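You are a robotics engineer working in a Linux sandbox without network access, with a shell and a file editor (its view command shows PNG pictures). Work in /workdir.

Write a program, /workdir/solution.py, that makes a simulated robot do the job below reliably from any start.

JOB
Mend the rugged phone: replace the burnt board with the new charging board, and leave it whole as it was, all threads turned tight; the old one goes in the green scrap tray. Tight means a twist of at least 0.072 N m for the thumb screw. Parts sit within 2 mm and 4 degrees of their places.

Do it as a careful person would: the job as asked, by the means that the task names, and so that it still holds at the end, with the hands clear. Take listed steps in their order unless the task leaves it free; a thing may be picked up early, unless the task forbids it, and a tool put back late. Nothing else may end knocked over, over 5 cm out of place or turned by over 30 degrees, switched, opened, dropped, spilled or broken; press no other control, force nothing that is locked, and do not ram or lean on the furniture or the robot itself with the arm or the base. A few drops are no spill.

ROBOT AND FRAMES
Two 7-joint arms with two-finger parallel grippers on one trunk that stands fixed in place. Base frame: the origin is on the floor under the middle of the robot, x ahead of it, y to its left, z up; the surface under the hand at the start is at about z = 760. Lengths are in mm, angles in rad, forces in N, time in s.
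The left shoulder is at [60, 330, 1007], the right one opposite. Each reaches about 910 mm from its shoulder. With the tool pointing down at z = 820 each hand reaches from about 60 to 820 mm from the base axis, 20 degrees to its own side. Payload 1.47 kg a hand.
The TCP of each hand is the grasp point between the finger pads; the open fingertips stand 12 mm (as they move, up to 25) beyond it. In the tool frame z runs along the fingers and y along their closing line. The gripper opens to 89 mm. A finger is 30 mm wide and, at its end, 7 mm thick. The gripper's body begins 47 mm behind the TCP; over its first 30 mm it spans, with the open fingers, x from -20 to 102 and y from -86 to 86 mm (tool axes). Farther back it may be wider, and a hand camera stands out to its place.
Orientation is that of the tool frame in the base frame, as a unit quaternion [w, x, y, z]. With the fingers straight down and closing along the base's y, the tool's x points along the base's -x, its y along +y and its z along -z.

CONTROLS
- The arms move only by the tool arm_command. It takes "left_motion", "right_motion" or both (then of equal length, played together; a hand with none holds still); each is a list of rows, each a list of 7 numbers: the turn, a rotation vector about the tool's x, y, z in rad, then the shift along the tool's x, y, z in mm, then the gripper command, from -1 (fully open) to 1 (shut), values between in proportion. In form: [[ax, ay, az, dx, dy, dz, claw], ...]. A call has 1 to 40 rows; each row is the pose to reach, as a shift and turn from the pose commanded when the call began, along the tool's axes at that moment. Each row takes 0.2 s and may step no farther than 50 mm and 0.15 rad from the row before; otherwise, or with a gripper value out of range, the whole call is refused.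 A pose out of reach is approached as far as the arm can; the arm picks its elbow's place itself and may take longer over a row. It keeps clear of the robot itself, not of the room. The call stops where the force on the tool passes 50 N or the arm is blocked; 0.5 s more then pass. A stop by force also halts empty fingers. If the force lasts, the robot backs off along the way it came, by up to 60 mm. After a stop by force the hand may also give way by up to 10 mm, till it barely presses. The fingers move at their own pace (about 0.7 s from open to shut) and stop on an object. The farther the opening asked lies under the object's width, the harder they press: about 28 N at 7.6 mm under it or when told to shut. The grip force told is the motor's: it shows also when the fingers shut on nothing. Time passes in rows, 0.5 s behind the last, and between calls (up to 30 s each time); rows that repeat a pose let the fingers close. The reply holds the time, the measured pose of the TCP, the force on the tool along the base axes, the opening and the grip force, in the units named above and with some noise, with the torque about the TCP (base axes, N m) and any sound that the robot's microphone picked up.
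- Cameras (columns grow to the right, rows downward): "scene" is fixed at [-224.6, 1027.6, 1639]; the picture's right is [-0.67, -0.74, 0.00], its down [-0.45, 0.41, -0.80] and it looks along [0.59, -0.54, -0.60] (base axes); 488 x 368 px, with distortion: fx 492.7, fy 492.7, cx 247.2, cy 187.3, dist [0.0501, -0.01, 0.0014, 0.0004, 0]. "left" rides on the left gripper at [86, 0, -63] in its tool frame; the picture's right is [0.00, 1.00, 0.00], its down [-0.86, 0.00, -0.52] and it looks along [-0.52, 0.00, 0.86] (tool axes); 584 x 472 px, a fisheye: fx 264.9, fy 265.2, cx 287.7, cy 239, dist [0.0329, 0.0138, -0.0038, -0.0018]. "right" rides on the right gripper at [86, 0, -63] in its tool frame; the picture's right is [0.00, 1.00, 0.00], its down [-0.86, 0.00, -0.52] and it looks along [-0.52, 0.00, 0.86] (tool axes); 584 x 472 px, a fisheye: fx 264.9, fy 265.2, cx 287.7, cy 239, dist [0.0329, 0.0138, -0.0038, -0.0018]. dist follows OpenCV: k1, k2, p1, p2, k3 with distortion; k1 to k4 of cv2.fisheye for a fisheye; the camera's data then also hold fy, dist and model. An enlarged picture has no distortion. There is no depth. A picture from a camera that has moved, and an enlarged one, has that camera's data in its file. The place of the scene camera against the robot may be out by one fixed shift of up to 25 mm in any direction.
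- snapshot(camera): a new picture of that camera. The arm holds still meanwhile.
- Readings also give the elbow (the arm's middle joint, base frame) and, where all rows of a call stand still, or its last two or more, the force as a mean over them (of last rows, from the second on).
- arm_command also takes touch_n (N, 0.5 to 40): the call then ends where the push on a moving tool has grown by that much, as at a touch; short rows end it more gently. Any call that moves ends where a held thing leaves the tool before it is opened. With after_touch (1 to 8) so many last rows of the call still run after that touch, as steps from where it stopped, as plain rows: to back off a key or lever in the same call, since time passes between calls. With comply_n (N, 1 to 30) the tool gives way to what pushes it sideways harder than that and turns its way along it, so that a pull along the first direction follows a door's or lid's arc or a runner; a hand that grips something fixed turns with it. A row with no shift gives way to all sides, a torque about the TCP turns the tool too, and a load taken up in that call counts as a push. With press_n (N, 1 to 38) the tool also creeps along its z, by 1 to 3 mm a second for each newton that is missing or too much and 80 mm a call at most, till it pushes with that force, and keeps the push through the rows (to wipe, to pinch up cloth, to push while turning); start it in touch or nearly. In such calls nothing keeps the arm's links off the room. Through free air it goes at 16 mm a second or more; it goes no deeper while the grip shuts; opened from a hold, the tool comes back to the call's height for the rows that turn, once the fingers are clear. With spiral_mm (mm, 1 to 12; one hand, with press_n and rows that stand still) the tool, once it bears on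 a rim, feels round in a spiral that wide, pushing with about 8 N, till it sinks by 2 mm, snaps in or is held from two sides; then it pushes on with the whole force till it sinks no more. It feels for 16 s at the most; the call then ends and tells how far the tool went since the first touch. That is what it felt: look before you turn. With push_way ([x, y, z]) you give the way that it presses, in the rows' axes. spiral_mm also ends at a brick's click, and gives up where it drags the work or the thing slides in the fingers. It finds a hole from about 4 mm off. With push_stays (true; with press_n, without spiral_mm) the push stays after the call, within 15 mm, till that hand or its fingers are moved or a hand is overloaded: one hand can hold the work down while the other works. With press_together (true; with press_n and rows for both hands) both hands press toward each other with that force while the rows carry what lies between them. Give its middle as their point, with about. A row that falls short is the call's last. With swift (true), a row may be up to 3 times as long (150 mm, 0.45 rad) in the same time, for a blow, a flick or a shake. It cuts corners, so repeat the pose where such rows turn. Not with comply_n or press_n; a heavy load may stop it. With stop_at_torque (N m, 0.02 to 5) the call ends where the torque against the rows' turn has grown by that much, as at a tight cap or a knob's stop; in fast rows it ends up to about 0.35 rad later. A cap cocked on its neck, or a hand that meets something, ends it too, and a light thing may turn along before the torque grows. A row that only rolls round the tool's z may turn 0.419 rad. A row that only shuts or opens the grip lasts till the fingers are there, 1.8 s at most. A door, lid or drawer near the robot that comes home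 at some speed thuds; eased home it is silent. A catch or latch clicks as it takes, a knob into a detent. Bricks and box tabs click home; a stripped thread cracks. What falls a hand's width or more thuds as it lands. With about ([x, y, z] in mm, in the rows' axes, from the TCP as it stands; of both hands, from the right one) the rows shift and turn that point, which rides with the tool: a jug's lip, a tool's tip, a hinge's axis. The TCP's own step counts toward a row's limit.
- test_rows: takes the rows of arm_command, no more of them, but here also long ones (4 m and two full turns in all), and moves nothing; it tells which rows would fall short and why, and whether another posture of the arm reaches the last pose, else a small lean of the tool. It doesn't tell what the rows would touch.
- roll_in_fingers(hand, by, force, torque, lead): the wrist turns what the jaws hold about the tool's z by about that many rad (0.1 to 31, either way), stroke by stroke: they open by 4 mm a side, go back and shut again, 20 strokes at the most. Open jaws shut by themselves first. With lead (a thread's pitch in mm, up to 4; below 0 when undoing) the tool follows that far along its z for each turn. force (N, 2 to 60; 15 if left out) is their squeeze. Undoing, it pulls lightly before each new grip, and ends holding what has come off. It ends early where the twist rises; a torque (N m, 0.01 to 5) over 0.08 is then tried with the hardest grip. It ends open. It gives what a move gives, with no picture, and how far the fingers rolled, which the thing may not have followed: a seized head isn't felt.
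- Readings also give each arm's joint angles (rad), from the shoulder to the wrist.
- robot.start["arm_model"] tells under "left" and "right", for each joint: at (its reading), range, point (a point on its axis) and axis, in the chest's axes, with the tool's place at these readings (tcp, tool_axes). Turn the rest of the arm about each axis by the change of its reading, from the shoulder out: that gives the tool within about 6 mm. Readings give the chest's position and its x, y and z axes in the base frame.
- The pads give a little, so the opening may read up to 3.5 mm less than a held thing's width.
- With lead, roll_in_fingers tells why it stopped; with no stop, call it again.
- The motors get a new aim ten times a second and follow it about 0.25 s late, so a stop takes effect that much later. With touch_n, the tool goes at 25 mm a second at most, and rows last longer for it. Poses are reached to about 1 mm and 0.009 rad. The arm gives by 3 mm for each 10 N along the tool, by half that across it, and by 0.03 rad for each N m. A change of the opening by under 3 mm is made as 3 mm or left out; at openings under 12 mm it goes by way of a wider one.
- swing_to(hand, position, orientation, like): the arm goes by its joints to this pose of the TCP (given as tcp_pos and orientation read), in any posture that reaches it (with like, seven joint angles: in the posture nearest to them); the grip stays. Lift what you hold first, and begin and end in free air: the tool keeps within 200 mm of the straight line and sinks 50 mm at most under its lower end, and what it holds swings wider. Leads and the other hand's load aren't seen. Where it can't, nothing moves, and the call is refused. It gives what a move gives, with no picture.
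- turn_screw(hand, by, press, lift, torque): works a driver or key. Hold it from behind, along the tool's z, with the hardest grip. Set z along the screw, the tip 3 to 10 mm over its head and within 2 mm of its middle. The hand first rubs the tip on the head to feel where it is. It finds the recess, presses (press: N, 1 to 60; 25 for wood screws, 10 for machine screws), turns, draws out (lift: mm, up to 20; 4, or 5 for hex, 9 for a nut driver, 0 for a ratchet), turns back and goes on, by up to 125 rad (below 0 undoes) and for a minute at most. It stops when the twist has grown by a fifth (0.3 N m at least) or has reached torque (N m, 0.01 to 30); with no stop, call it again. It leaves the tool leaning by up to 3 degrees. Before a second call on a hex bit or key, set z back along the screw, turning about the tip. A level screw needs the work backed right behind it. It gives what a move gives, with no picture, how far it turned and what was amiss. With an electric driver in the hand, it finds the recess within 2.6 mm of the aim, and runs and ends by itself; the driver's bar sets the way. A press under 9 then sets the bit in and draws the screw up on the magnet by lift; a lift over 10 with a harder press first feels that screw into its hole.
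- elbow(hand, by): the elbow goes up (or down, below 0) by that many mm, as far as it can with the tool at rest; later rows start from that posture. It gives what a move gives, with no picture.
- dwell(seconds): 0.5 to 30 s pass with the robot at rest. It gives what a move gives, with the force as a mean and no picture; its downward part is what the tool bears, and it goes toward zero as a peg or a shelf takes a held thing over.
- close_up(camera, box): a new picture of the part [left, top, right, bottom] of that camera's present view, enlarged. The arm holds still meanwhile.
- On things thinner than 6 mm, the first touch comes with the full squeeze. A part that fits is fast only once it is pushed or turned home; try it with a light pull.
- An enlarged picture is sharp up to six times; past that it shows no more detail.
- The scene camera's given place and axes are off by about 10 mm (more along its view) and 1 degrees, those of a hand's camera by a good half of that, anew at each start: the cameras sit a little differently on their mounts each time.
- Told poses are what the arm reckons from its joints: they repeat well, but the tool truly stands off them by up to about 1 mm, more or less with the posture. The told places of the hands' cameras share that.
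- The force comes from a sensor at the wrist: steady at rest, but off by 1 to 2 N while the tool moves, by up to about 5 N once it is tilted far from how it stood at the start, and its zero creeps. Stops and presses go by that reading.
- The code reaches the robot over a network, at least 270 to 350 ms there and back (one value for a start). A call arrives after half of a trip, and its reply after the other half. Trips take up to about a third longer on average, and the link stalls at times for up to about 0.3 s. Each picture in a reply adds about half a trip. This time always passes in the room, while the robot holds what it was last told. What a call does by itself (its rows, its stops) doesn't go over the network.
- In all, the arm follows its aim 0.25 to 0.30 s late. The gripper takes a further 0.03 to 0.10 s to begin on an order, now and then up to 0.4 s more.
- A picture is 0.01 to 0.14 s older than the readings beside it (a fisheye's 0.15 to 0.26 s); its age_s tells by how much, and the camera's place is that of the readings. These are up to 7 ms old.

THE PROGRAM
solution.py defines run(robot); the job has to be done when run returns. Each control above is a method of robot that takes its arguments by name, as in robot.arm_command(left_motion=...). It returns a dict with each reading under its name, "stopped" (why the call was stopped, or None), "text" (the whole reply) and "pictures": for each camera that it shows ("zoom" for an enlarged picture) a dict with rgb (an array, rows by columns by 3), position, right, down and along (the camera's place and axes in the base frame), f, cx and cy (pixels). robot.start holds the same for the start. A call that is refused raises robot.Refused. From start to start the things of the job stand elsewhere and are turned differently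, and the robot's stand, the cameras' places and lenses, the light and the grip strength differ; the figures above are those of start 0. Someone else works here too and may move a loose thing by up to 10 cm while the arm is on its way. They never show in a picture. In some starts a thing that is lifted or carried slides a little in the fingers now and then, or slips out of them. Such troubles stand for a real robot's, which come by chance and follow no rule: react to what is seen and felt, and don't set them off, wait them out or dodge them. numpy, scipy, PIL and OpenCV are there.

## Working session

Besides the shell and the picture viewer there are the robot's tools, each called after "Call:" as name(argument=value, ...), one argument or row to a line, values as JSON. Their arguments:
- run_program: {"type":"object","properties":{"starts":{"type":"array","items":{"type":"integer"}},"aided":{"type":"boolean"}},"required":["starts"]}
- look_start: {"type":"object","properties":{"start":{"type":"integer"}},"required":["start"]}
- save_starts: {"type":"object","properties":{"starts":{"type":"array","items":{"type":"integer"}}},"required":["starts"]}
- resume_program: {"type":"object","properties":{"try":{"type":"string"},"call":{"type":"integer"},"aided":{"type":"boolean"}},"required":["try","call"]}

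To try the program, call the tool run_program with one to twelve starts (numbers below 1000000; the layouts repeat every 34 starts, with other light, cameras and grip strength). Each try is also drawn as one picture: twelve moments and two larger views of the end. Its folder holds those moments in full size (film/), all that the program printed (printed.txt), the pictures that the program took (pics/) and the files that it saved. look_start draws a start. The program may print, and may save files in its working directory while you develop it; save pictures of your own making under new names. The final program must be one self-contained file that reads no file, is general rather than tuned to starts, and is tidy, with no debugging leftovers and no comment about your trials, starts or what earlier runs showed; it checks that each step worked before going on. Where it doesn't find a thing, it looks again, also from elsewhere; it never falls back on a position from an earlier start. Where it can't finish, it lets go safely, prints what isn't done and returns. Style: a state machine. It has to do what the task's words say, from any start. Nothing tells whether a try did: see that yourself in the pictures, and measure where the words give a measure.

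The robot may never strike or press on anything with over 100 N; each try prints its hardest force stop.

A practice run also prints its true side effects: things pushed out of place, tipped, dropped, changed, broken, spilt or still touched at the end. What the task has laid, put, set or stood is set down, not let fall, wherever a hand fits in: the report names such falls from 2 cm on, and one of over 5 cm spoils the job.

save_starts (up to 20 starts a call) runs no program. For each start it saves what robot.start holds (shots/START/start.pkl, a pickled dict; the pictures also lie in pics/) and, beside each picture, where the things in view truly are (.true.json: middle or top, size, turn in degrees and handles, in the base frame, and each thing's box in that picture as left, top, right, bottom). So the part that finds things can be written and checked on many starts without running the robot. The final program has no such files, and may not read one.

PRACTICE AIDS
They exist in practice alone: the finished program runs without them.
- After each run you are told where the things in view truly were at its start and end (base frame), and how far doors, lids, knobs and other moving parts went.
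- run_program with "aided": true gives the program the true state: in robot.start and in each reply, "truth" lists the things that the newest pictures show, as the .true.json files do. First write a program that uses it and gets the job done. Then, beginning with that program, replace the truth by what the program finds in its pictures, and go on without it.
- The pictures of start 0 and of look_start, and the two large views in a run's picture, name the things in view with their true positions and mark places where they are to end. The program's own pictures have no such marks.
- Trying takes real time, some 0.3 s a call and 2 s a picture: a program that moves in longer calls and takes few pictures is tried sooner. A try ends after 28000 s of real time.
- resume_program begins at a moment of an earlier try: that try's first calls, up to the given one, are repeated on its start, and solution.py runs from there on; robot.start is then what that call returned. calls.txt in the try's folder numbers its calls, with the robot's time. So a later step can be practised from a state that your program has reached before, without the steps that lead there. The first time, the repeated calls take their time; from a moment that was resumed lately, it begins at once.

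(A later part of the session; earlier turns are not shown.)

Call:
run_program(
  starts=[165,166,167,168,169,170,171,172,173,174,175,176],
  aided=false,
)

```text
start 165: the program ran to its end; ended at 828 s after 356 calls; force stops 0; side effects: none; picture: runs/045_start165/film.png
truly, at the start (base frame, mm): phone holder middle [528.0, -111.0, 769.0], turned -77.0 degrees; rugged phone middle [528.0, -111.0, 783.0], turned -77.0 degrees; charging board middle [716.0, 142.0, 774.0], turned -85.0 degrees; back shell middle [528.0, -111.0, 794.0], turned -77.0 degrees; thumb screw middle [510.0, -36.0, 797.0], turned -77.0 degrees; thumb screw middle [546.0, -186.0, 797.0], turned -77.0 degrees; green scrap tray top [555.0, 155.0, 764.0], turned -94.0 degrees; scrap tray middle [555.0, 155.0, 772.0], turned -94.0 degrees; spare part tray middle [713.0, 106.0, 767.0], turned -85.0 degrees; rugged phone leaflet middle [640.0, 471.0, 893.0], turned -85.0 degrees
truly, at the end (base frame, mm): phone holder middle [528.0, -112.0, 769.0], turned -77.0 degrees; rugged phone middle [528.0, -112.0, 783.0], turned -77.0 degrees; charging board middle [541.0, -166.0, 784.0], turned -76.0 degrees; back shell middle [528.0, -112.0, 794.0], turned -77.0 degrees; thumb screw middle [510.0, -37.0, 797.0], turned 170.0 degrees; thumb screw middle [545.0, -186.0, 797.0], turned -136.0 degrees; burnt board middle [547.0, 153.0, 767.0], turned -170.0 degrees; green scrap tray top [555.0, 155.0, 764.0], turned -94.0 degrees; rugged phone leaflet middle [640.0, 471.0, 893.0], turned -85.0 degrees; red cloth middle [609.0, -468.0, 786.0], its own corners [[617.0, -390.0, 762.0], [630.0, -473.0, 775.0], [559.0, -537.0, 760.0], [539.0, -571.0, 812.0]], 22% lying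 open; scrap tray middle [555.0, 155.0, 772.0], turned -94.0 degrees
truly, parts that move: charger switch turns from -12 (shut) to 12 (open) degrees: -12 at the start, -12 to -12 on the way, -12 at the end; warming plate switch turns from -12 (shut) to 12 (open) degrees: -12 at the start, -12 to -12 on the way, -12 at the end; temperature dial turns from 0 (shut) to 120 (open) degrees: 0 at the start, 0 to 0 on the way, 0 at the end; battery clip turns from 0 (shut) to 100 (open) degrees: -0 at the start, -0 to -0 on the way, -0 at the end; wallet flap turns from 178 (shut) to 0 (open) degrees: 0 at the start, 0 to 0 on the way, 0 at the end; tweezer leg turns from 0 (shut) to 3 (open) degrees: -0 at the start, -0 to -0 on the way, -0 at the end
The phone is mended.

start 166: the program ran to its end; ended at 881 s after 416 calls; force stops 0; side effects: none; picture: runs/045_start166/film.png
truly, at the start (base frame, mm): phone holder middle [563.0, -138.0, 769.0], turned -64.0 degrees; rugged phone middle [563.0, -138.0, 783.0], turned -64.0 degrees; charging board middle [688.0, 172.0, 774.0], turned -87.0 degrees; back shell middle [563.0, -138.0, 794.0], turned -64.0 degrees; thumb screw middle [530.0, -69.0, 797.0], turned -64.0 degrees; thumb screw middle [597.0, -207.0, 797.0], turned -64.0 degrees; green scrap tray top [539.0, 139.0, 764.0], turned -74.0 degrees; red cloth middle [609.0, -468.0, 786.0], its own corners [[618.0, -389.0, 762.0], [630.0, -473.0, 775.0], [559.0, -537.0, 760.0], [539.0, -571.0, 812.0]], 22% lying open; screw dish middle [715.0, -325.0, 767.0], turned -90.0 degrees; scrap tray middle [539.0, 139.0, 772.0], turned -74.0 degrees; temperature dial middle [813.0, -428.0, 790.0], turned to 0.0 degrees (shut 0.0, open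 120.0); spare part tray middle [684.0, 136.0, 767.0], turned -87.0 degrees
truly, at the end (base frame, mm): phone holder middle [563.0, -138.0, 769.0], turned -64.0 degrees; rugged phone middle [563.0, -138.0, 783.0], turned -64.0 degrees; charging board middle [587.0, -189.0, 784.0], turned -64.0 degrees; back shell middle [563.0, -139.0, 794.0], turned -64.0 degrees; thumb screw middle [529.0, -69.0, 797.0], turned -147.0 degrees; thumb screw middle [597.0, -208.0, 797.0], turned -142.0 degrees; burnt board middle [531.0, 136.0, 767.0], turned -150.0 degrees; green scrap tray top [539.0, 139.0, 764.0], turned -74.0 degrees; rugged phone leaflet middle [590.0, 482.0, 893.0], turned -84.0 degrees; red cloth middle [609.0, -468.0, 786.0], its own corners [[617.0, -391.0, 762.0], [630.0, -473.0, 775.0], [559.0, -537.0, 760.0], [539.0, -571.0, 812.0]], 22% lying open; scrap tray middle [539.0, 139.0, 772.0], turned -74.0 degrees
truly, parts that move: temperature dial turns from 0 (shut) to 120 (open) degrees: 0 at the start, 0 to 0 on the way, 0 at the end; charger switch turns from -12 (shut) to 12 (open) degrees: -12 at the start, -12 to -12 on the way, -12 at the end; warming plate switch turns from -12 (shut) to 12 (open) degrees: -12 at the start, -12 to -12 on the way, -12 at the end; battery clip turns from 0 (shut) to 100 (open) degrees: -0 at the start, -0 to -0 on the way, -0 at the end; wallet flap turns from 178 (shut) to 0 (open) degrees: 0 at the start, 0 to 0 on the way, 0 at the end; tweezer leg turns from 0 (shut) to 3 (open) degrees: -0 at the start, -0 to -0 on the way, -0 at the end
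While taking out the battery: the battery slipped out of the fingers
While fitting the battery: the battery slipped out of the fingers
While fitting the battery: the fingers met something beside the battery
While fitting the battery: the fingers met something beside the battery
The phone is mended.

start 167: the program ran to its end; ended at 815 s after 383 calls; force stops 0; side effects: none; picture: runs/045_start167/film.png
truly, at the start (base frame, mm): phone holder middle [677.0, -91.0, 769.0], turned -98.0 degrees; rugged phone middle [677.0, -91.0, 783.0], turned -98.0 degrees; charging board middle [861.0, 173.0, 774.0], turned -108.0 degrees; back shell middle [677.0, -91.0, 794.0], turned -98.0 degrees; thumb screw middle [688.0, -15.0, 797.0], turned -98.0 degrees; thumb screw middle [666.0, -167.0, 797.0], turned -98.0 degrees; green scrap tray top [693.0, 164.0, 764.0], turned -96.0 degrees; scrap tray middle [693.0, 164.0, 772.0], turned -96.0 degrees; red cloth middle [759.0, -418.0, 786.0], its own corners [[768.0, -339.0, 762.0], [780.0, -422.0, 775.0], [709.0, -487.0, 760.0], [689.0, -521.0, 812.0]], 22% lying open
truly, at the end (base frame, mm): phone holder middle [677.0, -91.0, 769.0], turned -98.0 degrees; rugged phone middle [677.0, -90.0, 783.0], turned -98.0 degrees; charging board middle [669.0, -146.0, 784.0], turned -98.0 degrees; back shell middle [677.0, -90.0, 794.0], turned -98.0 degrees; thumb screw middle [687.0, -14.0, 797.0], turned 169.0 degrees; thumb screw middle [666.0, -167.0, 797.0], turned 133.0 degrees; burnt board middle [689.0, 163.0, 767.0], turned -160.0 degrees; green scrap tray top [693.0, 164.0, 764.0], turned -96.0 degrees
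truly, parts that move: charger switch turns from -12 (shut) to 12 (open) degrees: -12 at the start, -12 to -12 on the way, -12 at the end; temperature dial turns from 0 (shut) to 120 (open) degrees: 0 at the start, 0 to 0 on the way, 0 at the end; warming plate switch turns from -12 (shut) to 12 (open) degrees: -12 at the start, -12 to -12 on the way, -12 at the end; wallet flap turns from 178 (shut) to 0 (open) degrees: 0 at the start, 0 to 0 on the way, 0 at the end; battery clip turns from 0 (shut) to 100 (open) degrees: -0 at the start, -0 to -0 on the way, -0 at the end; tweezer leg turns from 0 (shut) to 3 (open) degrees: -0 at the start, -0 to -0 on the way, -0 at the end
While fitting the battery: the fingers missed the battery
The phone is mended.

start 168: the program ran to its end; ended at 830 s after 384 calls; force stops 0; side effects: none; picture: runs/045_start168/film.png
truly, at the start (base frame, mm): phone holder middle [605.0, -133.0, 769.0], turned -113.0 degrees; rugged phone middle [605.0, -133.0, 783.0], turned -113.0 degrees; charging board middle [768.0, 156.0, 774.0], turned -88.0 degrees; back shell middle [605.0, -133.0, 794.0], turned -113.0 degrees; thumb screw middle [634.0, -62.0, 797.0], turned -113.0 degrees; thumb screw middle [575.0, -204.0, 797.0], turned -113.0 degrees; green scrap tray top [575.0, 128.0, 764.0], turned -107.0 degrees; scrap tray middle [575.0, 128.0, 772.0], turned -107.0 degrees; spare part tray middle [763.0, 120.0, 767.0], turned -88.0 degrees; red cloth middle [659.0, -468.0, 786.0], its own corners [[668.0, -389.0, 762.0], [680.0, -473.0, 775.0], [609.0, -537.0, 760.0], [589.0, -571.0, 812.0]], 22% lying open; screw dish middle [765.0, -325.0, 767.0], turned -90.0 degrees
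truly, at the end (base frame, mm): phone holder middle [604.0, -133.0, 769.0], turned -113.0 degrees; rugged phone middle [604.0, -133.0, 783.0], turned -112.0 degrees; charging board middle [583.0, -185.0, 784.0], turned -112.0 degrees; back shell middle [605.0, -134.0, 794.0], turned -112.0 degrees; thumb screw middle [634.0, -62.0, 797.0], turned 93.0 degrees; thumb screw middle [575.0, -204.0, 797.0], turned 118.0 degrees; burnt board middle [573.0, 127.0, 767.0], turned 180.0 degrees; green scrap tray top [575.0, 128.0, 764.0], turned -107.0 degrees; rugged phone leaflet middle [663.0, 491.0, 893.0], turned -80.0 degrees; red cloth middle [659.0, -468.0, 786.0], its own corners [[667.0, -390.0, 762.0], [680.0, -473.0, 775.0], [609.0, -537.0, 760.0], [589.0, -571.0, 812.0]], 22% lying open
truly, parts that move: charger switch turns from -12 (shut) to 12 (open) degrees: -12 at the start, -12 to -12 on the way, -12 at the end; warming plate switch turns from -12 (shut) to 12 (open) degrees: -12 at the start, -12 to -12 on the way, -12 at the end; temperature dial turns from 0 (shut) to 120 (open) degrees: 0 at the start, 0 to 0 on the way, 0 at the end; battery clip turns from 0 (shut) to 100 (open) degrees: -0 at the start, -0 to -0 on the way, -0 at the end; wallet flap turns from 178 (shut) to 0 (open) degrees: 0 at the start, 0 to 0 on the way, 0 at the end; tweezer leg turns from 0 (shut) to 3 (open) degrees: -0 at the start, -0 to -0 on the way, -0 at the end
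While fitting the new board: the fingers missed the new board
While fitting the battery: the battery slipped out of the fingers
The phone is mended.

start 169: the program ran to its end; ended at 829 s after 363 calls; force stops 0; side effects: none; picture: runs/045_start169/film.png
truly, at the start (base frame, mm): phone holder middle [603.0, -241.0, 769.0], turned -50.0 degrees; rugged phone middle [603.0, -241.0, 783.0], turned -50.0 degrees; charging board middle [759.0, 118.0, 774.0], turned -89.0 degrees; back shell middle [603.0, -241.0, 794.0], turned -50.0 degrees; thumb screw middle [553.0, -182.0, 797.0], turned -50.0 degrees; thumb screw middle [652.0, -300.0, 797.0], turned -50.0 degrees; green scrap tray top [598.0, 63.0, 764.0], turned 159.0 degrees; red cloth middle [659.0, -468.0, 786.0], its own corners [[668.0, -389.0, 762.0], [680.0, -472.0, 775.0], [609.0, -537.0, 760.0], [589.0, -571.0, 812.0]], 22% lying open; scrap tray middle [598.0, 63.0, 772.0], turned 159.0 degrees; screw dish middle [765.0, -325.0, 767.0], turned -90.0 degrees
truly, at the end (base frame, mm): phone holder middle [603.0, -241.0, 769.0], turned -50.0 degrees; rugged phone middle [603.0, -241.0, 783.0], turned -50.0 degrees; charging board middle [639.0, -283.0, 784.0], turned -50.0 degrees; back shell middle [602.0, -241.0, 794.0], turned -50.0 degrees; thumb screw middle [553.0, -182.0, 797.0], turned -94.0 degrees; thumb screw middle [652.0, -299.0, 797.0], turned -126.0 degrees; burnt board middle [594.0, 59.0, 767.0], turned -130.0 degrees; green scrap tray top [598.0, 63.0, 764.0], turned 159.0 degrees; rugged phone leaflet middle [659.0, 434.0, 893.0], turned -84.0 degrees; red cloth middle [659.0, -468.0, 786.0], its own corners [[667.0, -390.0, 762.0], [680.0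, -473.0, 775.0], [609.0, -537.0, 760.0], [589.0, -571.0, 812.0]], 22% lying open
truly, parts that move: charger switch turns from -12 (shut) to 12 (open) degrees: -12 at the start, -12 to -12 on the way, -12 at the end; warming plate switch turns from -12 (shut) to 12 (open) degrees: -12 at the start, -12 to -12 on the way, -12 at the end; temperature dial turns from 0 (shut) to 120 (open) degrees: 0 at the start, 0 to 0 on the way, 0 at the end; battery clip turns from 0 (shut) to 100 (open) degrees: -0 at the start, -0 to -0 on the way, -0 at the end; wallet flap turns from 178 (shut) to 0 (open) degrees: 0 at the start, 0 to 0 on the way, 0 at the end; tweezer leg turns from 0 (shut) to 3 (open) degrees: -0 at the start, -0 to -0 on the way, -0 at the end
The phone is mended.

start 170: the program ran to its end; ended at 795 s after 361 calls; force stops 0; side effects: none; picture: runs/045_start170/film.png
truly, at the start (base frame, mm): phone holder middle [541.0, -2.0, 769.0], turned -64.0 degrees; rugged phone middle [541.0, -2.0, 783.0], turned -64.0 degrees; charging board middle [676.0, 279.0, 774.0], turned -82.0 degrees; back shell middle [541.0, -2.0, 794.0], turned -64.0 degrees; thumb screw middle [507.0, 67.0, 797.0], turned -64.0 degrees; thumb screw middle [575.0, -71.0, 797.0], turned -64.0 degrees; green scrap tray top [490.0, 213.0, 764.0], turned -95.0 degrees; scrap tray middle [490.0, 213.0, 772.0], turned -95.0 degrees; spare part tray middle [675.0, 243.0, 767.0], turned -82.0 degrees; rugged phone leaflet middle [631.0, 590.0, 893.0], turned -85.0 degrees
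truly, at the end (base frame, mm): phone holder middle [541.0, -2.0, 769.0], turned -64.0 degrees; rugged phone middle [541.0, -2.0, 783.0], turned -64.0 degrees; charging board middle [566.0, -52.0, 784.0], turned -64.0 degrees; back shell middle [541.0, -2.0, 794.0], turned -64.0 degrees; thumb screw middle [507.0, 67.0, 797.0], turned 168.0 degrees; thumb screw middle [575.0, -71.0, 797.0], turned 151.0 degrees; green scrap tray top [490.0, 213.0, 764.0], turned -95.0 degrees; scrap tray middle [490.0, 213.0, 772.0], turned -95.0 degrees; red cloth middle [609.0, -368.0, 786.0], its own corners [[618.0, -289.0, 762.0], [630.0, -373.0, 775.0], [559.0, -437.0, 760.0], [539.0, -471.0, 812.0]], 22% lying open; rugged phone leaflet middle [631.0, 590.0, 893.0], turned -85.0 degrees
truly, parts that move: charger switch turns from -12 (shut) to 12 (open) degrees: -12 at the start, -12 to -12 on the way, -12 at the end; battery clip turns from 0 (shut) to 100 (open) degrees: -0 at the start, -0 to -0 on the way, -0 at the end; warming plate switch turns from -12 (shut) to 12 (open) degrees: -12 at the start, -12 to -12 on the way, -12 at the end; temperature dial turns from 0 (shut) to 120 (open) degrees: 0 at the start, 0 to 0 on the way, 0 at the end; wallet flap turns from 178 (shut) to 0 (open) degrees: 0 at the start, 0 to 0 on the way, 0 at the end; tweezer leg turns from 0 (shut) to 3 (open) degrees: -0 at the start, -0 to -0 on the way, -0 at the end
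The phone is mended.

start 171: the program ran to its end; ended at 844 s after 372 calls; force stops 0; side effects: none; picture: runs/045_start171/film.png
truly, at the start (base frame, mm): phone holder middle [607.0, -255.0, 769.0], turned -63.0 degrees; rugged phone middle [607.0, -255.0, 783.0], turned -63.0 degrees; charging board middle [746.0, 91.0, 774.0], turned -92.0 degrees; back shell middle [607.0, -255.0, 794.0], turned -63.0 degrees; thumb screw middle [572.0, -186.0, 797.0], turned -63.0 degrees; thumb screw middle [642.0, -323.0, 797.0], turned -63.0 degrees; green scrap tray top [585.0, 63.0, 764.0], turned -109.0 degrees; scrap tray middle [585.0, 63.0, 772.0], turned -109.0 degrees; red cloth middle [659.0, -518.0, 786.0], its own corners [[668.0, -439.0, 762.0], [680.0, -522.0, 775.0], [609.0, -587.0, 760.0], [589.0, -621.0, 812.0]], 22% lying open; spare part tray middle [739.0, 56.0, 767.0], turned -92.0 degrees; screw dish middle [765.0, -375.0, 767.0], turned -90.0 degrees
truly, at the end (base frame, mm): phone holder middle [607.0, -255.0, 769.0], turned -63.0 degrees; rugged phone middle [606.0, -255.0, 783.0], turned -63.0 degrees; charging board middle [632.0, -305.0, 784.0], turned -63.0 degrees; back shell middle [606.0, -255.0, 794.0], turned -63.0 degrees; thumb screw middle [572.0, -186.0, 797.0], turned -130.0 degrees; thumb screw middle [641.0, -323.0, 797.0], turned -150.0 degrees; burnt board middle [579.0, 63.0, 767.0], turned -180.0 degrees; green scrap tray top [585.0, 63.0, 764.0], turned -109.0 degrees; rugged phone leaflet middle [685.0, 421.0, 893.0], turned -80.0 degrees; red cloth middle [659.0, -518.0, 786.0], its own corners [[667.0, -440.0, 762.0], [680.0, -522.0, 775.0], [609.0, -587.0, 760.0], [589.0, -621.0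, 812.0]], 22% lying open
truly, parts that move: charger switch turns from -12 (shut) to 12 (open) degrees: -12 at the start, -12 to -12 on the way, -12 at the end; temperature dial turns from 0 (shut) to 120 (open) degrees: 0 at the start, 0 to 0 on the way, 0 at the end; warming plate switch turns from -12 (shut) to 12 (open) degrees: -12 at the start, -12 to -12 on the way, -12 at the end; battery clip turns from 0 (shut) to 100 (open) degrees: -0 at the start, -0 to -0 on the way, -0 at the end; wallet flap turns from 178 (shut) to 0 (open) degrees: 0 at the start, 0 to 0 on the way, 0 at the end; tweezer leg turns from 0 (shut) to 3 (open) degrees: -0 at the start, -0 to -0 on the way, -0 at the end
The phone is mended.

start 172: the program ran to its end; ended at 832 s after 365 calls; force stops 0; side effects: none; picture: runs/045_start172/film.png
truly, at the start (base frame, mm): phone holder middle [623.0, 0.0, 769.0], turned -110.0 degrees; rugged phone middle [623.0, 0.0, 783.0], turned -110.0 degrees; charging board middle [796.0, 286.0, 774.0], turned -103.0 degrees; back shell middle [623.0, 0.0, 794.0], turned -110.0 degrees; thumb screw middle [650.0, 73.0, 797.0], turned -110.0 degrees; thumb screw middle [597.0, -72.0, 797.0], turned -110.0 degrees; green scrap tray top [634.0, 258.0, 764.0], turned -100.0 degrees; scrap tray middle [634.0, 258.0, 772.0], turned -100.0 degrees; red cloth middle [709.0, -368.0, 786.0], its own corners [[718.0, -289.0, 762.0], [730.0, -373.0, 775.0], [659.0, -437.0, 760.0], [639.0, -471.0, 812.0]], 22% lying open
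truly, at the end (base frame, mm): phone holder middle [624.0, 0.0, 769.0], turned -110.0 degrees; rugged phone middle [623.0, 0.0, 783.0], turned -110.0 degrees; charging board middle [605.0, -53.0, 784.0], turned -110.0 degrees; back shell middle [623.0, 0.0, 794.0], turned -110.0 degrees; thumb screw middle [649.0, 73.0, 797.0], turned 165.0 degrees; thumb screw middle [597.0, -72.0, 797.0], turned 102.0 degrees; burnt board middle [631.0, 259.0, 767.0], turned -160.0 degrees; green scrap tray top [634.0, 258.0, 764.0], turned -100.0 degrees; scrap tray middle [634.0, 258.0, 772.0], turned -100.0 degrees
truly, parts that move: charger switch turns from -12 (shut) to 12 (open) degrees: -12 at the start, -12 to -12 on the way, -12 at the end; battery clip turns from 0 (shut) to 100 (open) degrees: -0 at the start, -0 to -0 on the way, -0 at the end; warming plate switch turns from -12 (shut) to 12 (open) degrees: -12 at the start, -12 to -12 on the way, -12 at the end; temperature dial turns from 0 (shut) to 120 (open) degrees: 0 at the start, 0 to 0 on the way, 0 at the end; wallet flap turns from 178 (shut) to 0 (open) degrees: 0 at the start, 0 to 0 on the way, 0 at the end; tweezer leg turns from 0 (shut) to 3 (open) degrees: -0 at the start, -0 to -0 on the way, -0 at the end
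The phone is mended.

start 173: the program ran to its end; ended at 842 s after 404 calls; force stops 0; side effects: none; picture: runs/045_start173/film.png
truly, at the start (base frame, mm): phone holder middle [631.0, -174.0, 769.0], turned -118.0 degrees; rugged phone middle [631.0, -174.0, 783.0], turned -118.0 degrees; charging board middle [809.0, 109.0, 774.0], turned -75.0 degrees; back shell middle [631.0, -174.0, 794.0], turned -118.0 degrees; thumb screw middle [667.0, -106.0, 797.0], turned -118.0 degrees; thumb screw middle [595.0, -242.0, 797.0], turned -118.0 degrees; green scrap tray top [614.0, 88.0, 764.0], turned -105.0 degrees; scrap tray middle [614.0, 88.0, 772.0], turned -105.0 degrees; red cloth middle [709.0, -468.0, 786.0], its own corners [[718.0, -389.0, 762.0], [730.0, -473.0, 775.0], [659.0, -537.0, 760.0], [639.0, -571.0, 812.0]], 22% lying open; screw dish middle [815.0, -325.0, 767.0], turned -90.0 degrees
truly, at the end (base frame, mm): phone holder middle [631.0, -174.0, 769.0], turned -118.0 degrees; rugged phone middle [631.0, -174.0, 783.0], turned -118.0 degrees; charging board middle [605.0, -224.0, 784.0], turned -118.0 degrees; back shell middle [631.0, -174.0, 794.0], turned -118.0 degrees; thumb screw middle [667.0, -106.0, 797.0], turned 96.0 degrees; thumb screw middle [595.0, -242.0, 797.0], turned 115.0 degrees; burnt board middle [606.0, 86.0, 767.0], turned 180.0 degrees; green scrap tray top [614.0, 88.0, 764.0], turned -105.0 degrees
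truly, parts that move: charger switch turns from -12 (shut) to 12 (open) degrees: -12 at the start, -12 to -12 on the way, -12 at the end; warming plate switch turns from -12 (shut) to 12 (open) degrees: -12 at the start, -12 to -12 on the way, -12 at the end; temperature dial turns from 0 (shut) to 120 (open) degrees: 0 at the start, 0 to 0 on the way, 0 at the end; battery clip turns from 0 (shut) to 100 (open) degrees: -0 at the start, -0 to -0 on the way, -0 at the end; wallet flap turns from 178 (shut) to 0 (open) degrees: 0 at the start, 0 to 0 on the way, 0 at the end; tweezer leg turns from 0 (shut) to 3 (open) degrees: -0 at the start, -0 to -0 on the way, -0 at the end
While fetching the new board: the new board slipped out of the fingers
While fitting the battery: the battery slipped out of the fingers
The phone is mended.

start 174: the program ran to its end; ended at 799 s after 368 calls; force stops 0; side effects: none; picture: runs/045_start174/film.png
truly, at the start (base frame, mm): phone holder middle [564.0, -36.0, 769.0], turned -87.0 degrees; rugged phone middle [564.0, -36.0, 783.0], turned -87.0 degrees; charging board middle [782.0, 198.0, 774.0], turned -90.0 degrees; back shell middle [564.0, -36.0, 794.0], turned -87.0 degrees; thumb screw middle [560.0, 41.0, 797.0], turned -87.0 degrees; thumb screw middle [568.0, -113.0, 797.0], turned -87.0 degrees; green scrap tray top [641.0, 194.0, 764.0], turned -91.0 degrees; scrap tray middle [641.0, 194.0, 772.0], turned -91.0 degrees; red cloth middle [659.0, -418.0, 786.0], its own corners [[668.0, -339.0, 762.0], [680.0, -423.0, 775.0], [609.0, -487.0, 760.0], [589.0, -521.0, 812.0]], 22% lying open; spare part tray middle [775.0, 163.0, 767.0], turned -90.0 degrees; screw dish middle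 [765.0, -275.0, 767.0], turned -90.0 degrees
truly, at the end (base frame, mm): phone holder middle [564.0, -36.0, 769.0], turned -87.0 degrees; rugged phone middle [564.0, -36.0, 783.0], turned -87.0 degrees; charging board middle [567.0, -92.0, 784.0], turned -86.0 degrees; back shell middle [564.0, -35.0, 794.0], turned -87.0 degrees; thumb screw middle [560.0, 41.0, 797.0], turned 124.0 degrees; thumb screw middle [568.0, -113.0, 797.0], turned 144.0 degrees; burnt board middle [633.0, 192.0, 767.0], turned -170.0 degrees; green scrap tray top [641.0, 194.0, 764.0], turned -91.0 degrees; red cloth middle [659.0, -418.0, 786.0], its own corners [[668.0, -339.0, 762.0], [680.0, -423.0, 775.0], [609.0, -487.0, 760.0], [589.0, -521.0, 812.0]], 22% lying open; rugged phone leaflet middle [716.0, 501.0, 893.0], turned -91.0 degrees
truly, parts that move: charger switch turns from -12 (shut) to 12 (open) degrees: -12 at the start, -12 to -12 on the way, -12 at the end; warming plate switch turns from -12 (shut) to 12 (open) degrees: -12 at the start, -12 to -12 on the way, -12 at the end; battery clip turns from 0 (shut) to 100 (open) degrees: -0 at the start, -0 to -0 on the way, -0 at the end; temperature dial turns from 0 (shut) to 120 (open) degrees: 0 at the start, 0 to 0 on the way, 0 at the end; wallet flap turns from 178 (shut) to 0 (open) degrees: 0 at the start, 0 to 0 on the way, 0 at the end; tweezer leg turns from 0 (shut) to 3 (open) degrees: -0 at the start, -0 to -0 on the way, -0 at the end
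The phone is mended.

start 175: the program ran to its end; ended at 787 s after 371 calls; force stops 0; side effects: none; picture: runs/045_start175/film.png
truly, at the start (base frame, mm): phone holder middle [561.0, -99.0, 769.0], turned -81.0 degrees; rugged phone middle [561.0, -99.0, 783.0], turned -81.0 degrees; charging board middle [715.0, 235.0, 774.0], turned -85.0 degrees; back shell middle [561.0, -99.0, 794.0], turned -81.0 degrees; thumb screw middle [549.0, -23.0, 797.0], turned -81.0 degrees; thumb screw middle [572.0, -176.0, 797.0], turned -81.0 degrees; green scrap tray top [559.0, 157.0, 764.0], turned -106.0 degrees; scrap tray middle [559.0, 157.0, 772.0], turned -106.0 degrees; spare part tray middle [712.0, 200.0, 767.0], turned -85.0 degrees; red cloth middle [659.0, -418.0, 786.0], its own corners [[668.0, -339.0, 762.0], [680.0, -423.0, 775.0], [609.0, -487.0, 760.0], [589.0, -521.0, 812.0]], 22% lying open
truly, at the end (base frame, mm): phone holder middle [561.0, -100.0, 769.0], turned -81.0 degrees; rugged phone middle [560.0, -100.0, 783.0], turned -81.0 degrees; charging board middle [569.0, -156.0, 784.0], turned -81.0 degrees; back shell middle [560.0, -101.0, 794.0], turned -81.0 degrees; thumb screw middle [549.0, -24.0, 797.0], turned 143.0 degrees; thumb screw middle [572.0, -176.0, 797.0], turned -177.0 degrees; burnt board middle [554.0, 157.0, 767.0], turned 180.0 degrees; green scrap tray top [559.0, 157.0, 764.0], turned -106.0 degrees; red cloth middle [659.0, -418.0, 786.0], its own corners [[667.0, -340.0, 762.0], [680.0, -423.0, 775.0], [609.0, -487.0, 760.0], [589.0, -521.0, 812.0]], 22% lying open; scrap tray middle [559.0, 157.0, 772.0], turned -106.0 degrees
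truly, parts that move: charger switch turns from -12 (shut) to 12 (open) degrees: -12 at the start, -12 to -12 on the way, -12 at the end; warming plate switch turns from -12 (shut) to 12 (open) degrees: -12 at the start, -12 to -12 on the way, -12 at the end; battery clip turns from 0 (shut) to 100 (open) degrees: -0 at the start, -0 to -0 on the way, -0 at the end; temperature dial turns from 0 (shut) to 120 (open) degrees: 0 at the start, 0 to 0 on the way, 0 at the end; tweezer leg turns from 0 (shut) to 3 (open) degrees: -0 at the start, -0 to -0 on the way, -0 at the end; wallet flap turns from 178 (shut) to 0 (open) degrees: 0 at the start, 0 to 0 on the way, 0 at the end
While taking out the battery: the battery slipped out of the fingers
The phone is mended.

start 176: the program ran to its end; ended at 828 s after 370 calls; force stops 0; side effects: none; picture: runs/045_start176/film.png
truly, at the start (base frame, mm): phone holder middle [560.0, -133.0, 769.0], turned -94.0 degrees; rugged phone middle [560.0, -133.0, 783.0], turned -94.0 degrees; charging board middle [727.0, 110.0, 774.0], turned -87.0 degrees; back shell middle [560.0, -133.0, 794.0], turned -94.0 degrees; thumb screw middle [565.0, -56.0, 797.0], turned -94.0 degrees; thumb screw middle [555.0, -210.0, 797.0], turned -94.0 degrees; green scrap tray top [557.0, 141.0, 764.0], turned -109.0 degrees; scrap tray middle [557.0, 141.0, 772.0], turned -109.0 degrees; spare part tray middle [723.0, 75.0, 767.0], turned -87.0 degrees; red cloth middle [609.0, -468.0, 786.0], its own corners [[618.0, -389.0, 762.0], [630.0, -473.0, 775.0], [559.0, -537.0, 760.0], [539.0, -571.0, 812.0]], 22% lying open; rugged phone leaflet middle [620.0, 478.0, 893.0], turned -99.0 degrees
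truly, at the end (base frame, mm): phone holder middle [560.0, -134.0, 769.0], turned -94.0 degrees; rugged phone middle [560.0, -134.0, 783.0], turned -94.0 degrees; charging board middle [557.0, -190.0, 784.0], turned -93.0 degrees; back shell middle [560.0, -134.0, 794.0], turned -94.0 degrees; thumb screw middle [565.0, -57.0, 797.0], turned 115.0 degrees; thumb screw middle [555.0, -210.0, 797.0], turned 179.0 degrees; burnt board middle [552.0, 141.0, 767.0], turned 180.0 degrees; green scrap tray top [557.0, 141.0, 764.0], turned -109.0 degrees; rugged phone leaflet middle [620.0, 478.0, 893.0], turned -99.0 degrees; red cloth middle [609.0, -468.0, 786.0], its own corners [[617.0, -391.0, 762.0], [630.0, -473.0, 775.0], [559.0, -537.0, 760.0], [538.0, -571.0, 812.0]], 22% lying open; scrap tray middle [557.0, 141.0, 772.0], turned -109.0 degrees
truly, parts that move: charger switch turns from -12 (shut) to 12 (open) degrees: -12 at the start, -12 to -12 on the way, -12 at the end; warming plate switch turns from -12 (shut) to 12 (open) degrees: -12 at the start, -12 to -12 on the way, -12 at the end; temperature dial turns from 0 (shut) to 120 (open) degrees: 0 at the start, 0 to 0 on the way, 0 at the end; battery clip turns from 0 (shut) to 100 (open) degrees: -0 at the start, -0 to -0 on the way, -0 at the end; wallet flap turns from 178 (shut) to 0 (open) degrees: 0 at the start, 0 to 0 on the way, 0 at the end; tweezer leg turns from 0 (shut) to 3 (open) degrees: -0 at the start, -0 to -0 on the way, -0 at the end
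The phone is mended.
```

View /workdir/runs/045_start170/film.png

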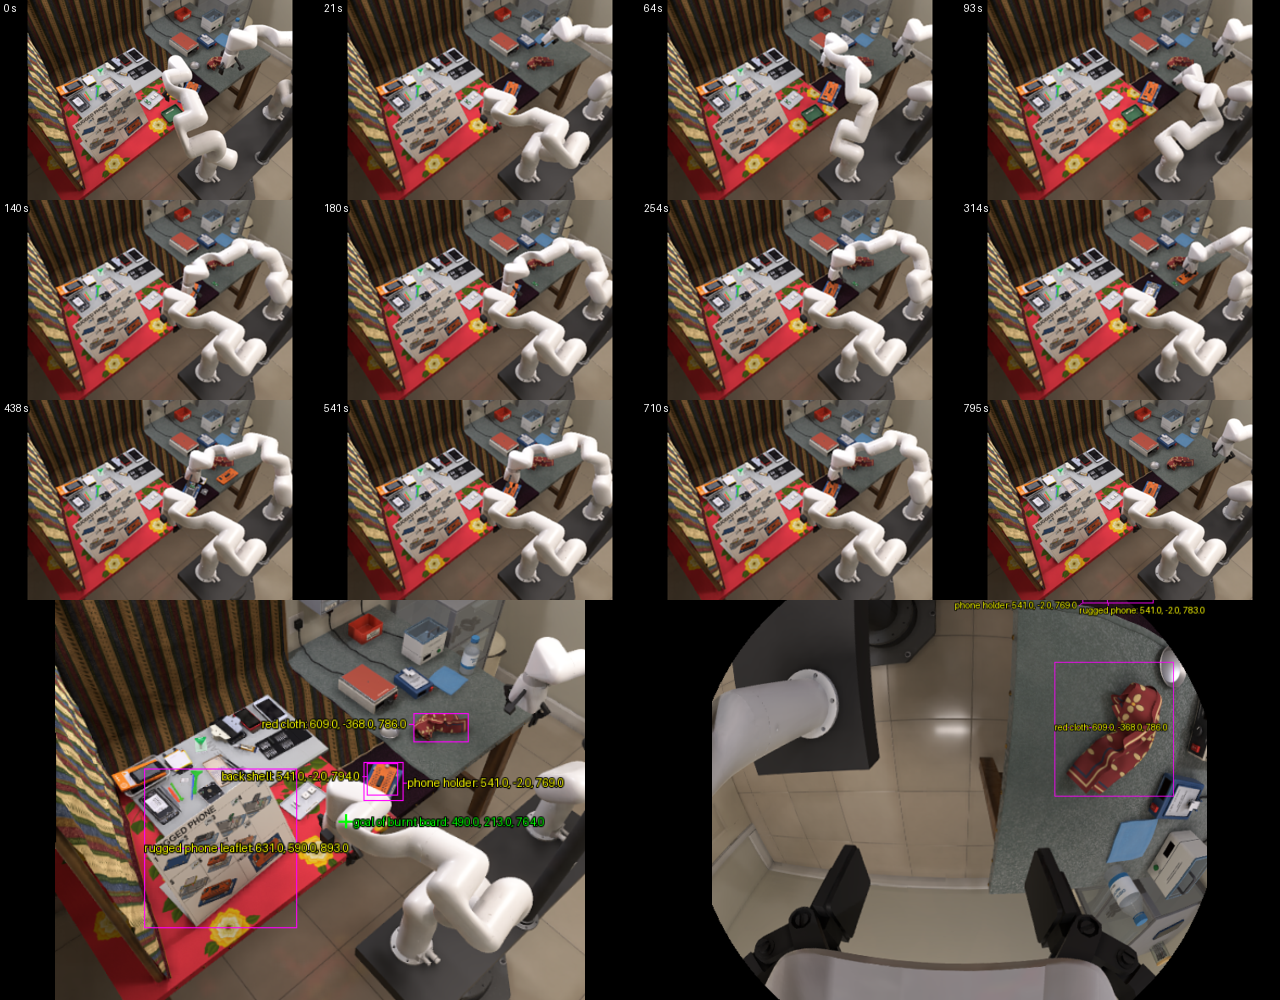

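```bash
cd /workdir; ls runs/045_start170 runs/045_start170/film; ls runs/045_start170/pics | head -100 | tr '\n' ' '; tail -30 runs/045_start170/calls.txt | cut -c1-220
```

```text
runs/045_start170:
calls.txt
film
film.png
pics
printed.txt
solution.py

runs/045_start170/film:
00_0s.png
01_21s.png
02_64s.png
03_93s.png
04_140s.png
05_180s.png
06_254s.png
07_314s.png
08_438s.png
09_541s.png
10_710s.png
11_795s.png
000_left.json 000_left.png 000_right.json 000_right.png 000_scene.json 000_scene.png 010_right.json 010_right.png 011_zoom.json 011_zoom.png 015_right.json 015_right.png 016_zoom.json 016_zoom.png 020_right.json 020_right.png 021_zoom.json 021_zoom.png 025_right.json 025_right.png 026_zoom.json 026_zoom.png 030_zoom.json 030_zoom.png 034_zoom.json 034_zoom.png 041_zoom.json 041_zoom.png 045_zoom.json 045_zoom.png 055_zoom.json 055_zoom.png 067_zoom.json 067_zoom.png 100_zoom.json 100_zoom.png 108_zoom.json 108_zoom.png 112_zoom.json 112_zoom.png 142_zoom.json 142_zoom.png 150_zoom.json 150_zoom.png 153_zoom.json 153_zoom.png 162_zoom.json 162_zoom.png 170_zoom.json 170_zoom.png 179_zoom.json 179_zoom.png 186_zoom.json 186_zoom.png 195_zoom.json 195_zoom.png 203_zoom.json 203_zoom.png 211_zoom.json 211_zoom.png 212_right.json 212_right.png 215_right.json 215_right.png 224_zoom.json 224_zoom.png 227_zoom.json 227_zoom.png 228_zoom.json 228_zoom.png 232_zoom.json 232_zoom.png 240_zoom.json 240_zoom.png 248_zoom.json 248_zoom.png 249_zoom.json 249_zoom.png 252_zoom.json 252_zoom.png 255_zoom.json 255_zoom.png 264_zoom.json 264_zoom.png 271_zoom.json 271_zoom.png 272_zoom.json 272_zoom.png 275_zoom.json 275_zoom.png 278_zoom.json 278_zoom.png 287_zoom.json 287_zoom.png 294_zoom.json 294_zoom.png 295_zoom.json 295_zoom.png 298_zoom.json 298_zoom.png 332 657.8 s arm_command
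333 674.0 s roll_in_fingers
334 685.8 s roll_in_fingers
335 686.8 s arm_command
336 688.1 s arm_command
337 692.8 s arm_command
338 694.1 s arm_command
339 694.5 s close_up
340 697.2 s arm_command
341 699.4 s arm_command
342 701.4 s arm_command
343 705.5 s arm_command
344 710.1 s arm_command
345 714.0 s arm_command
346 718.7 s arm_command
347 723.4 s arm_command
348 727.4 s arm_command
349 728.5 s arm_command
350 733.0 s arm_command
351 736.9 s arm_command
352 741.2 s arm_command
353 745.2 s arm_command
354 771.4 s roll_in_fingers
355 782.4 s roll_in_fingers
356 783.4 s arm_command
357 784.7 s arm_command
358 785.9 s arm_command
359 791.0 s arm_command
360 792.3 s arm_command
361 794.7 s swing_to
```

```bash
cd /workdir; python3 - <<'EOF'
import cv2,numpy as np
ims=[]
for n in ('224','252','275','298','339'):
    im=cv2.resize(cv2.imread(f'runs/045_start170/pics/{n}_zoom.png'),(400,400)); cv2.putText(im,n,(5,20),0,.7,(0,255,255),2); ims.append(im)
im=cv2.resize(cv2.imread('runs/045_start170/pics/215_right.png'),(400,400)); ims.append(im)
cv2.imwrite('v/a.png',np.vstack([np.hstack(ims[:3]),np.hstack(ims[3:])]))
EOF
```

```text
[ WARN:0@0.087] global loadsave.cpp:275 findDecoder imread_('runs/045_start170/pics/339_zoom.png'): can't open/read file: check file path/integrity
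Traceback (most recent call last):
  File "<stdin>", line 4, in <module>
cv2.error: OpenCV(4.12.0) /io/opencv/modules/imgproc/src/resize.cpp:4208: error: (-215:Assertion failed) !ssize.empty() in function 'resize'
```

View /workdir/v/a.png

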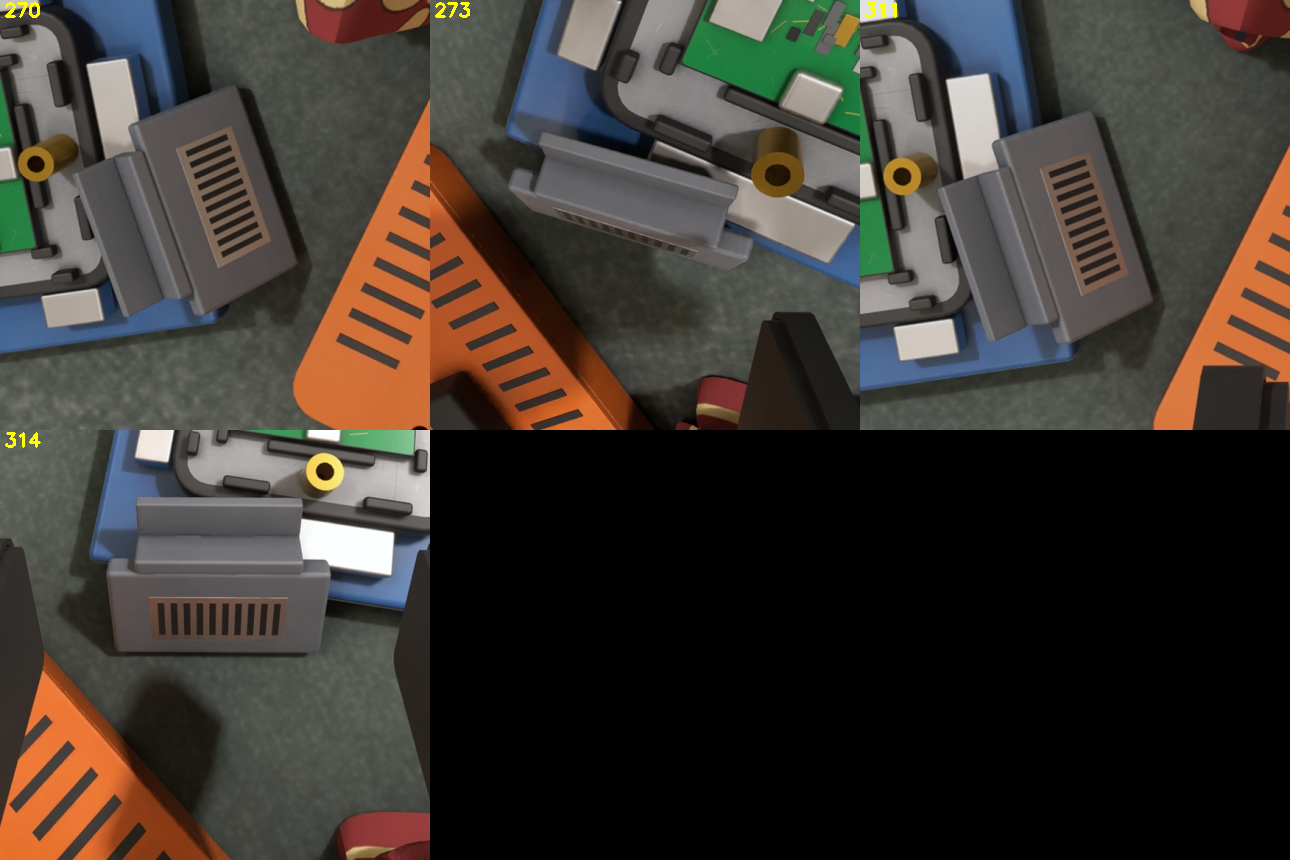

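```bash
cd /workdir; python3 - <<'EOF'
import cv2,numpy as np,glob,os
F=sorted(glob.glob('runs/045_start170/pics/*.png')); print([os.path.basename(f)[:3] for f in F][-14:])
ims=[]
for f in [f'runs/045_start170/pics/{n}.png' for n in ('215_right','224_zoom','252_zoom','275_zoom','298_zoom')]+[F[-1]]:
    im=cv2.resize(cv2.imread(f),(400,400)); cv2.putText(im,os.path.basename(f)[:3],(5,20),0,.7,(0,255,255),2); ims.append(im)
cv2.imwrite('v/b.png',np.vstack([np.hstack(ims[:3]),np.hstack(ims[3:])]))
EOF
```

```text
['294', '295', '298', '302', '310', '318', '321', '324', '332', '343', '346', '354', '365', '387']
```

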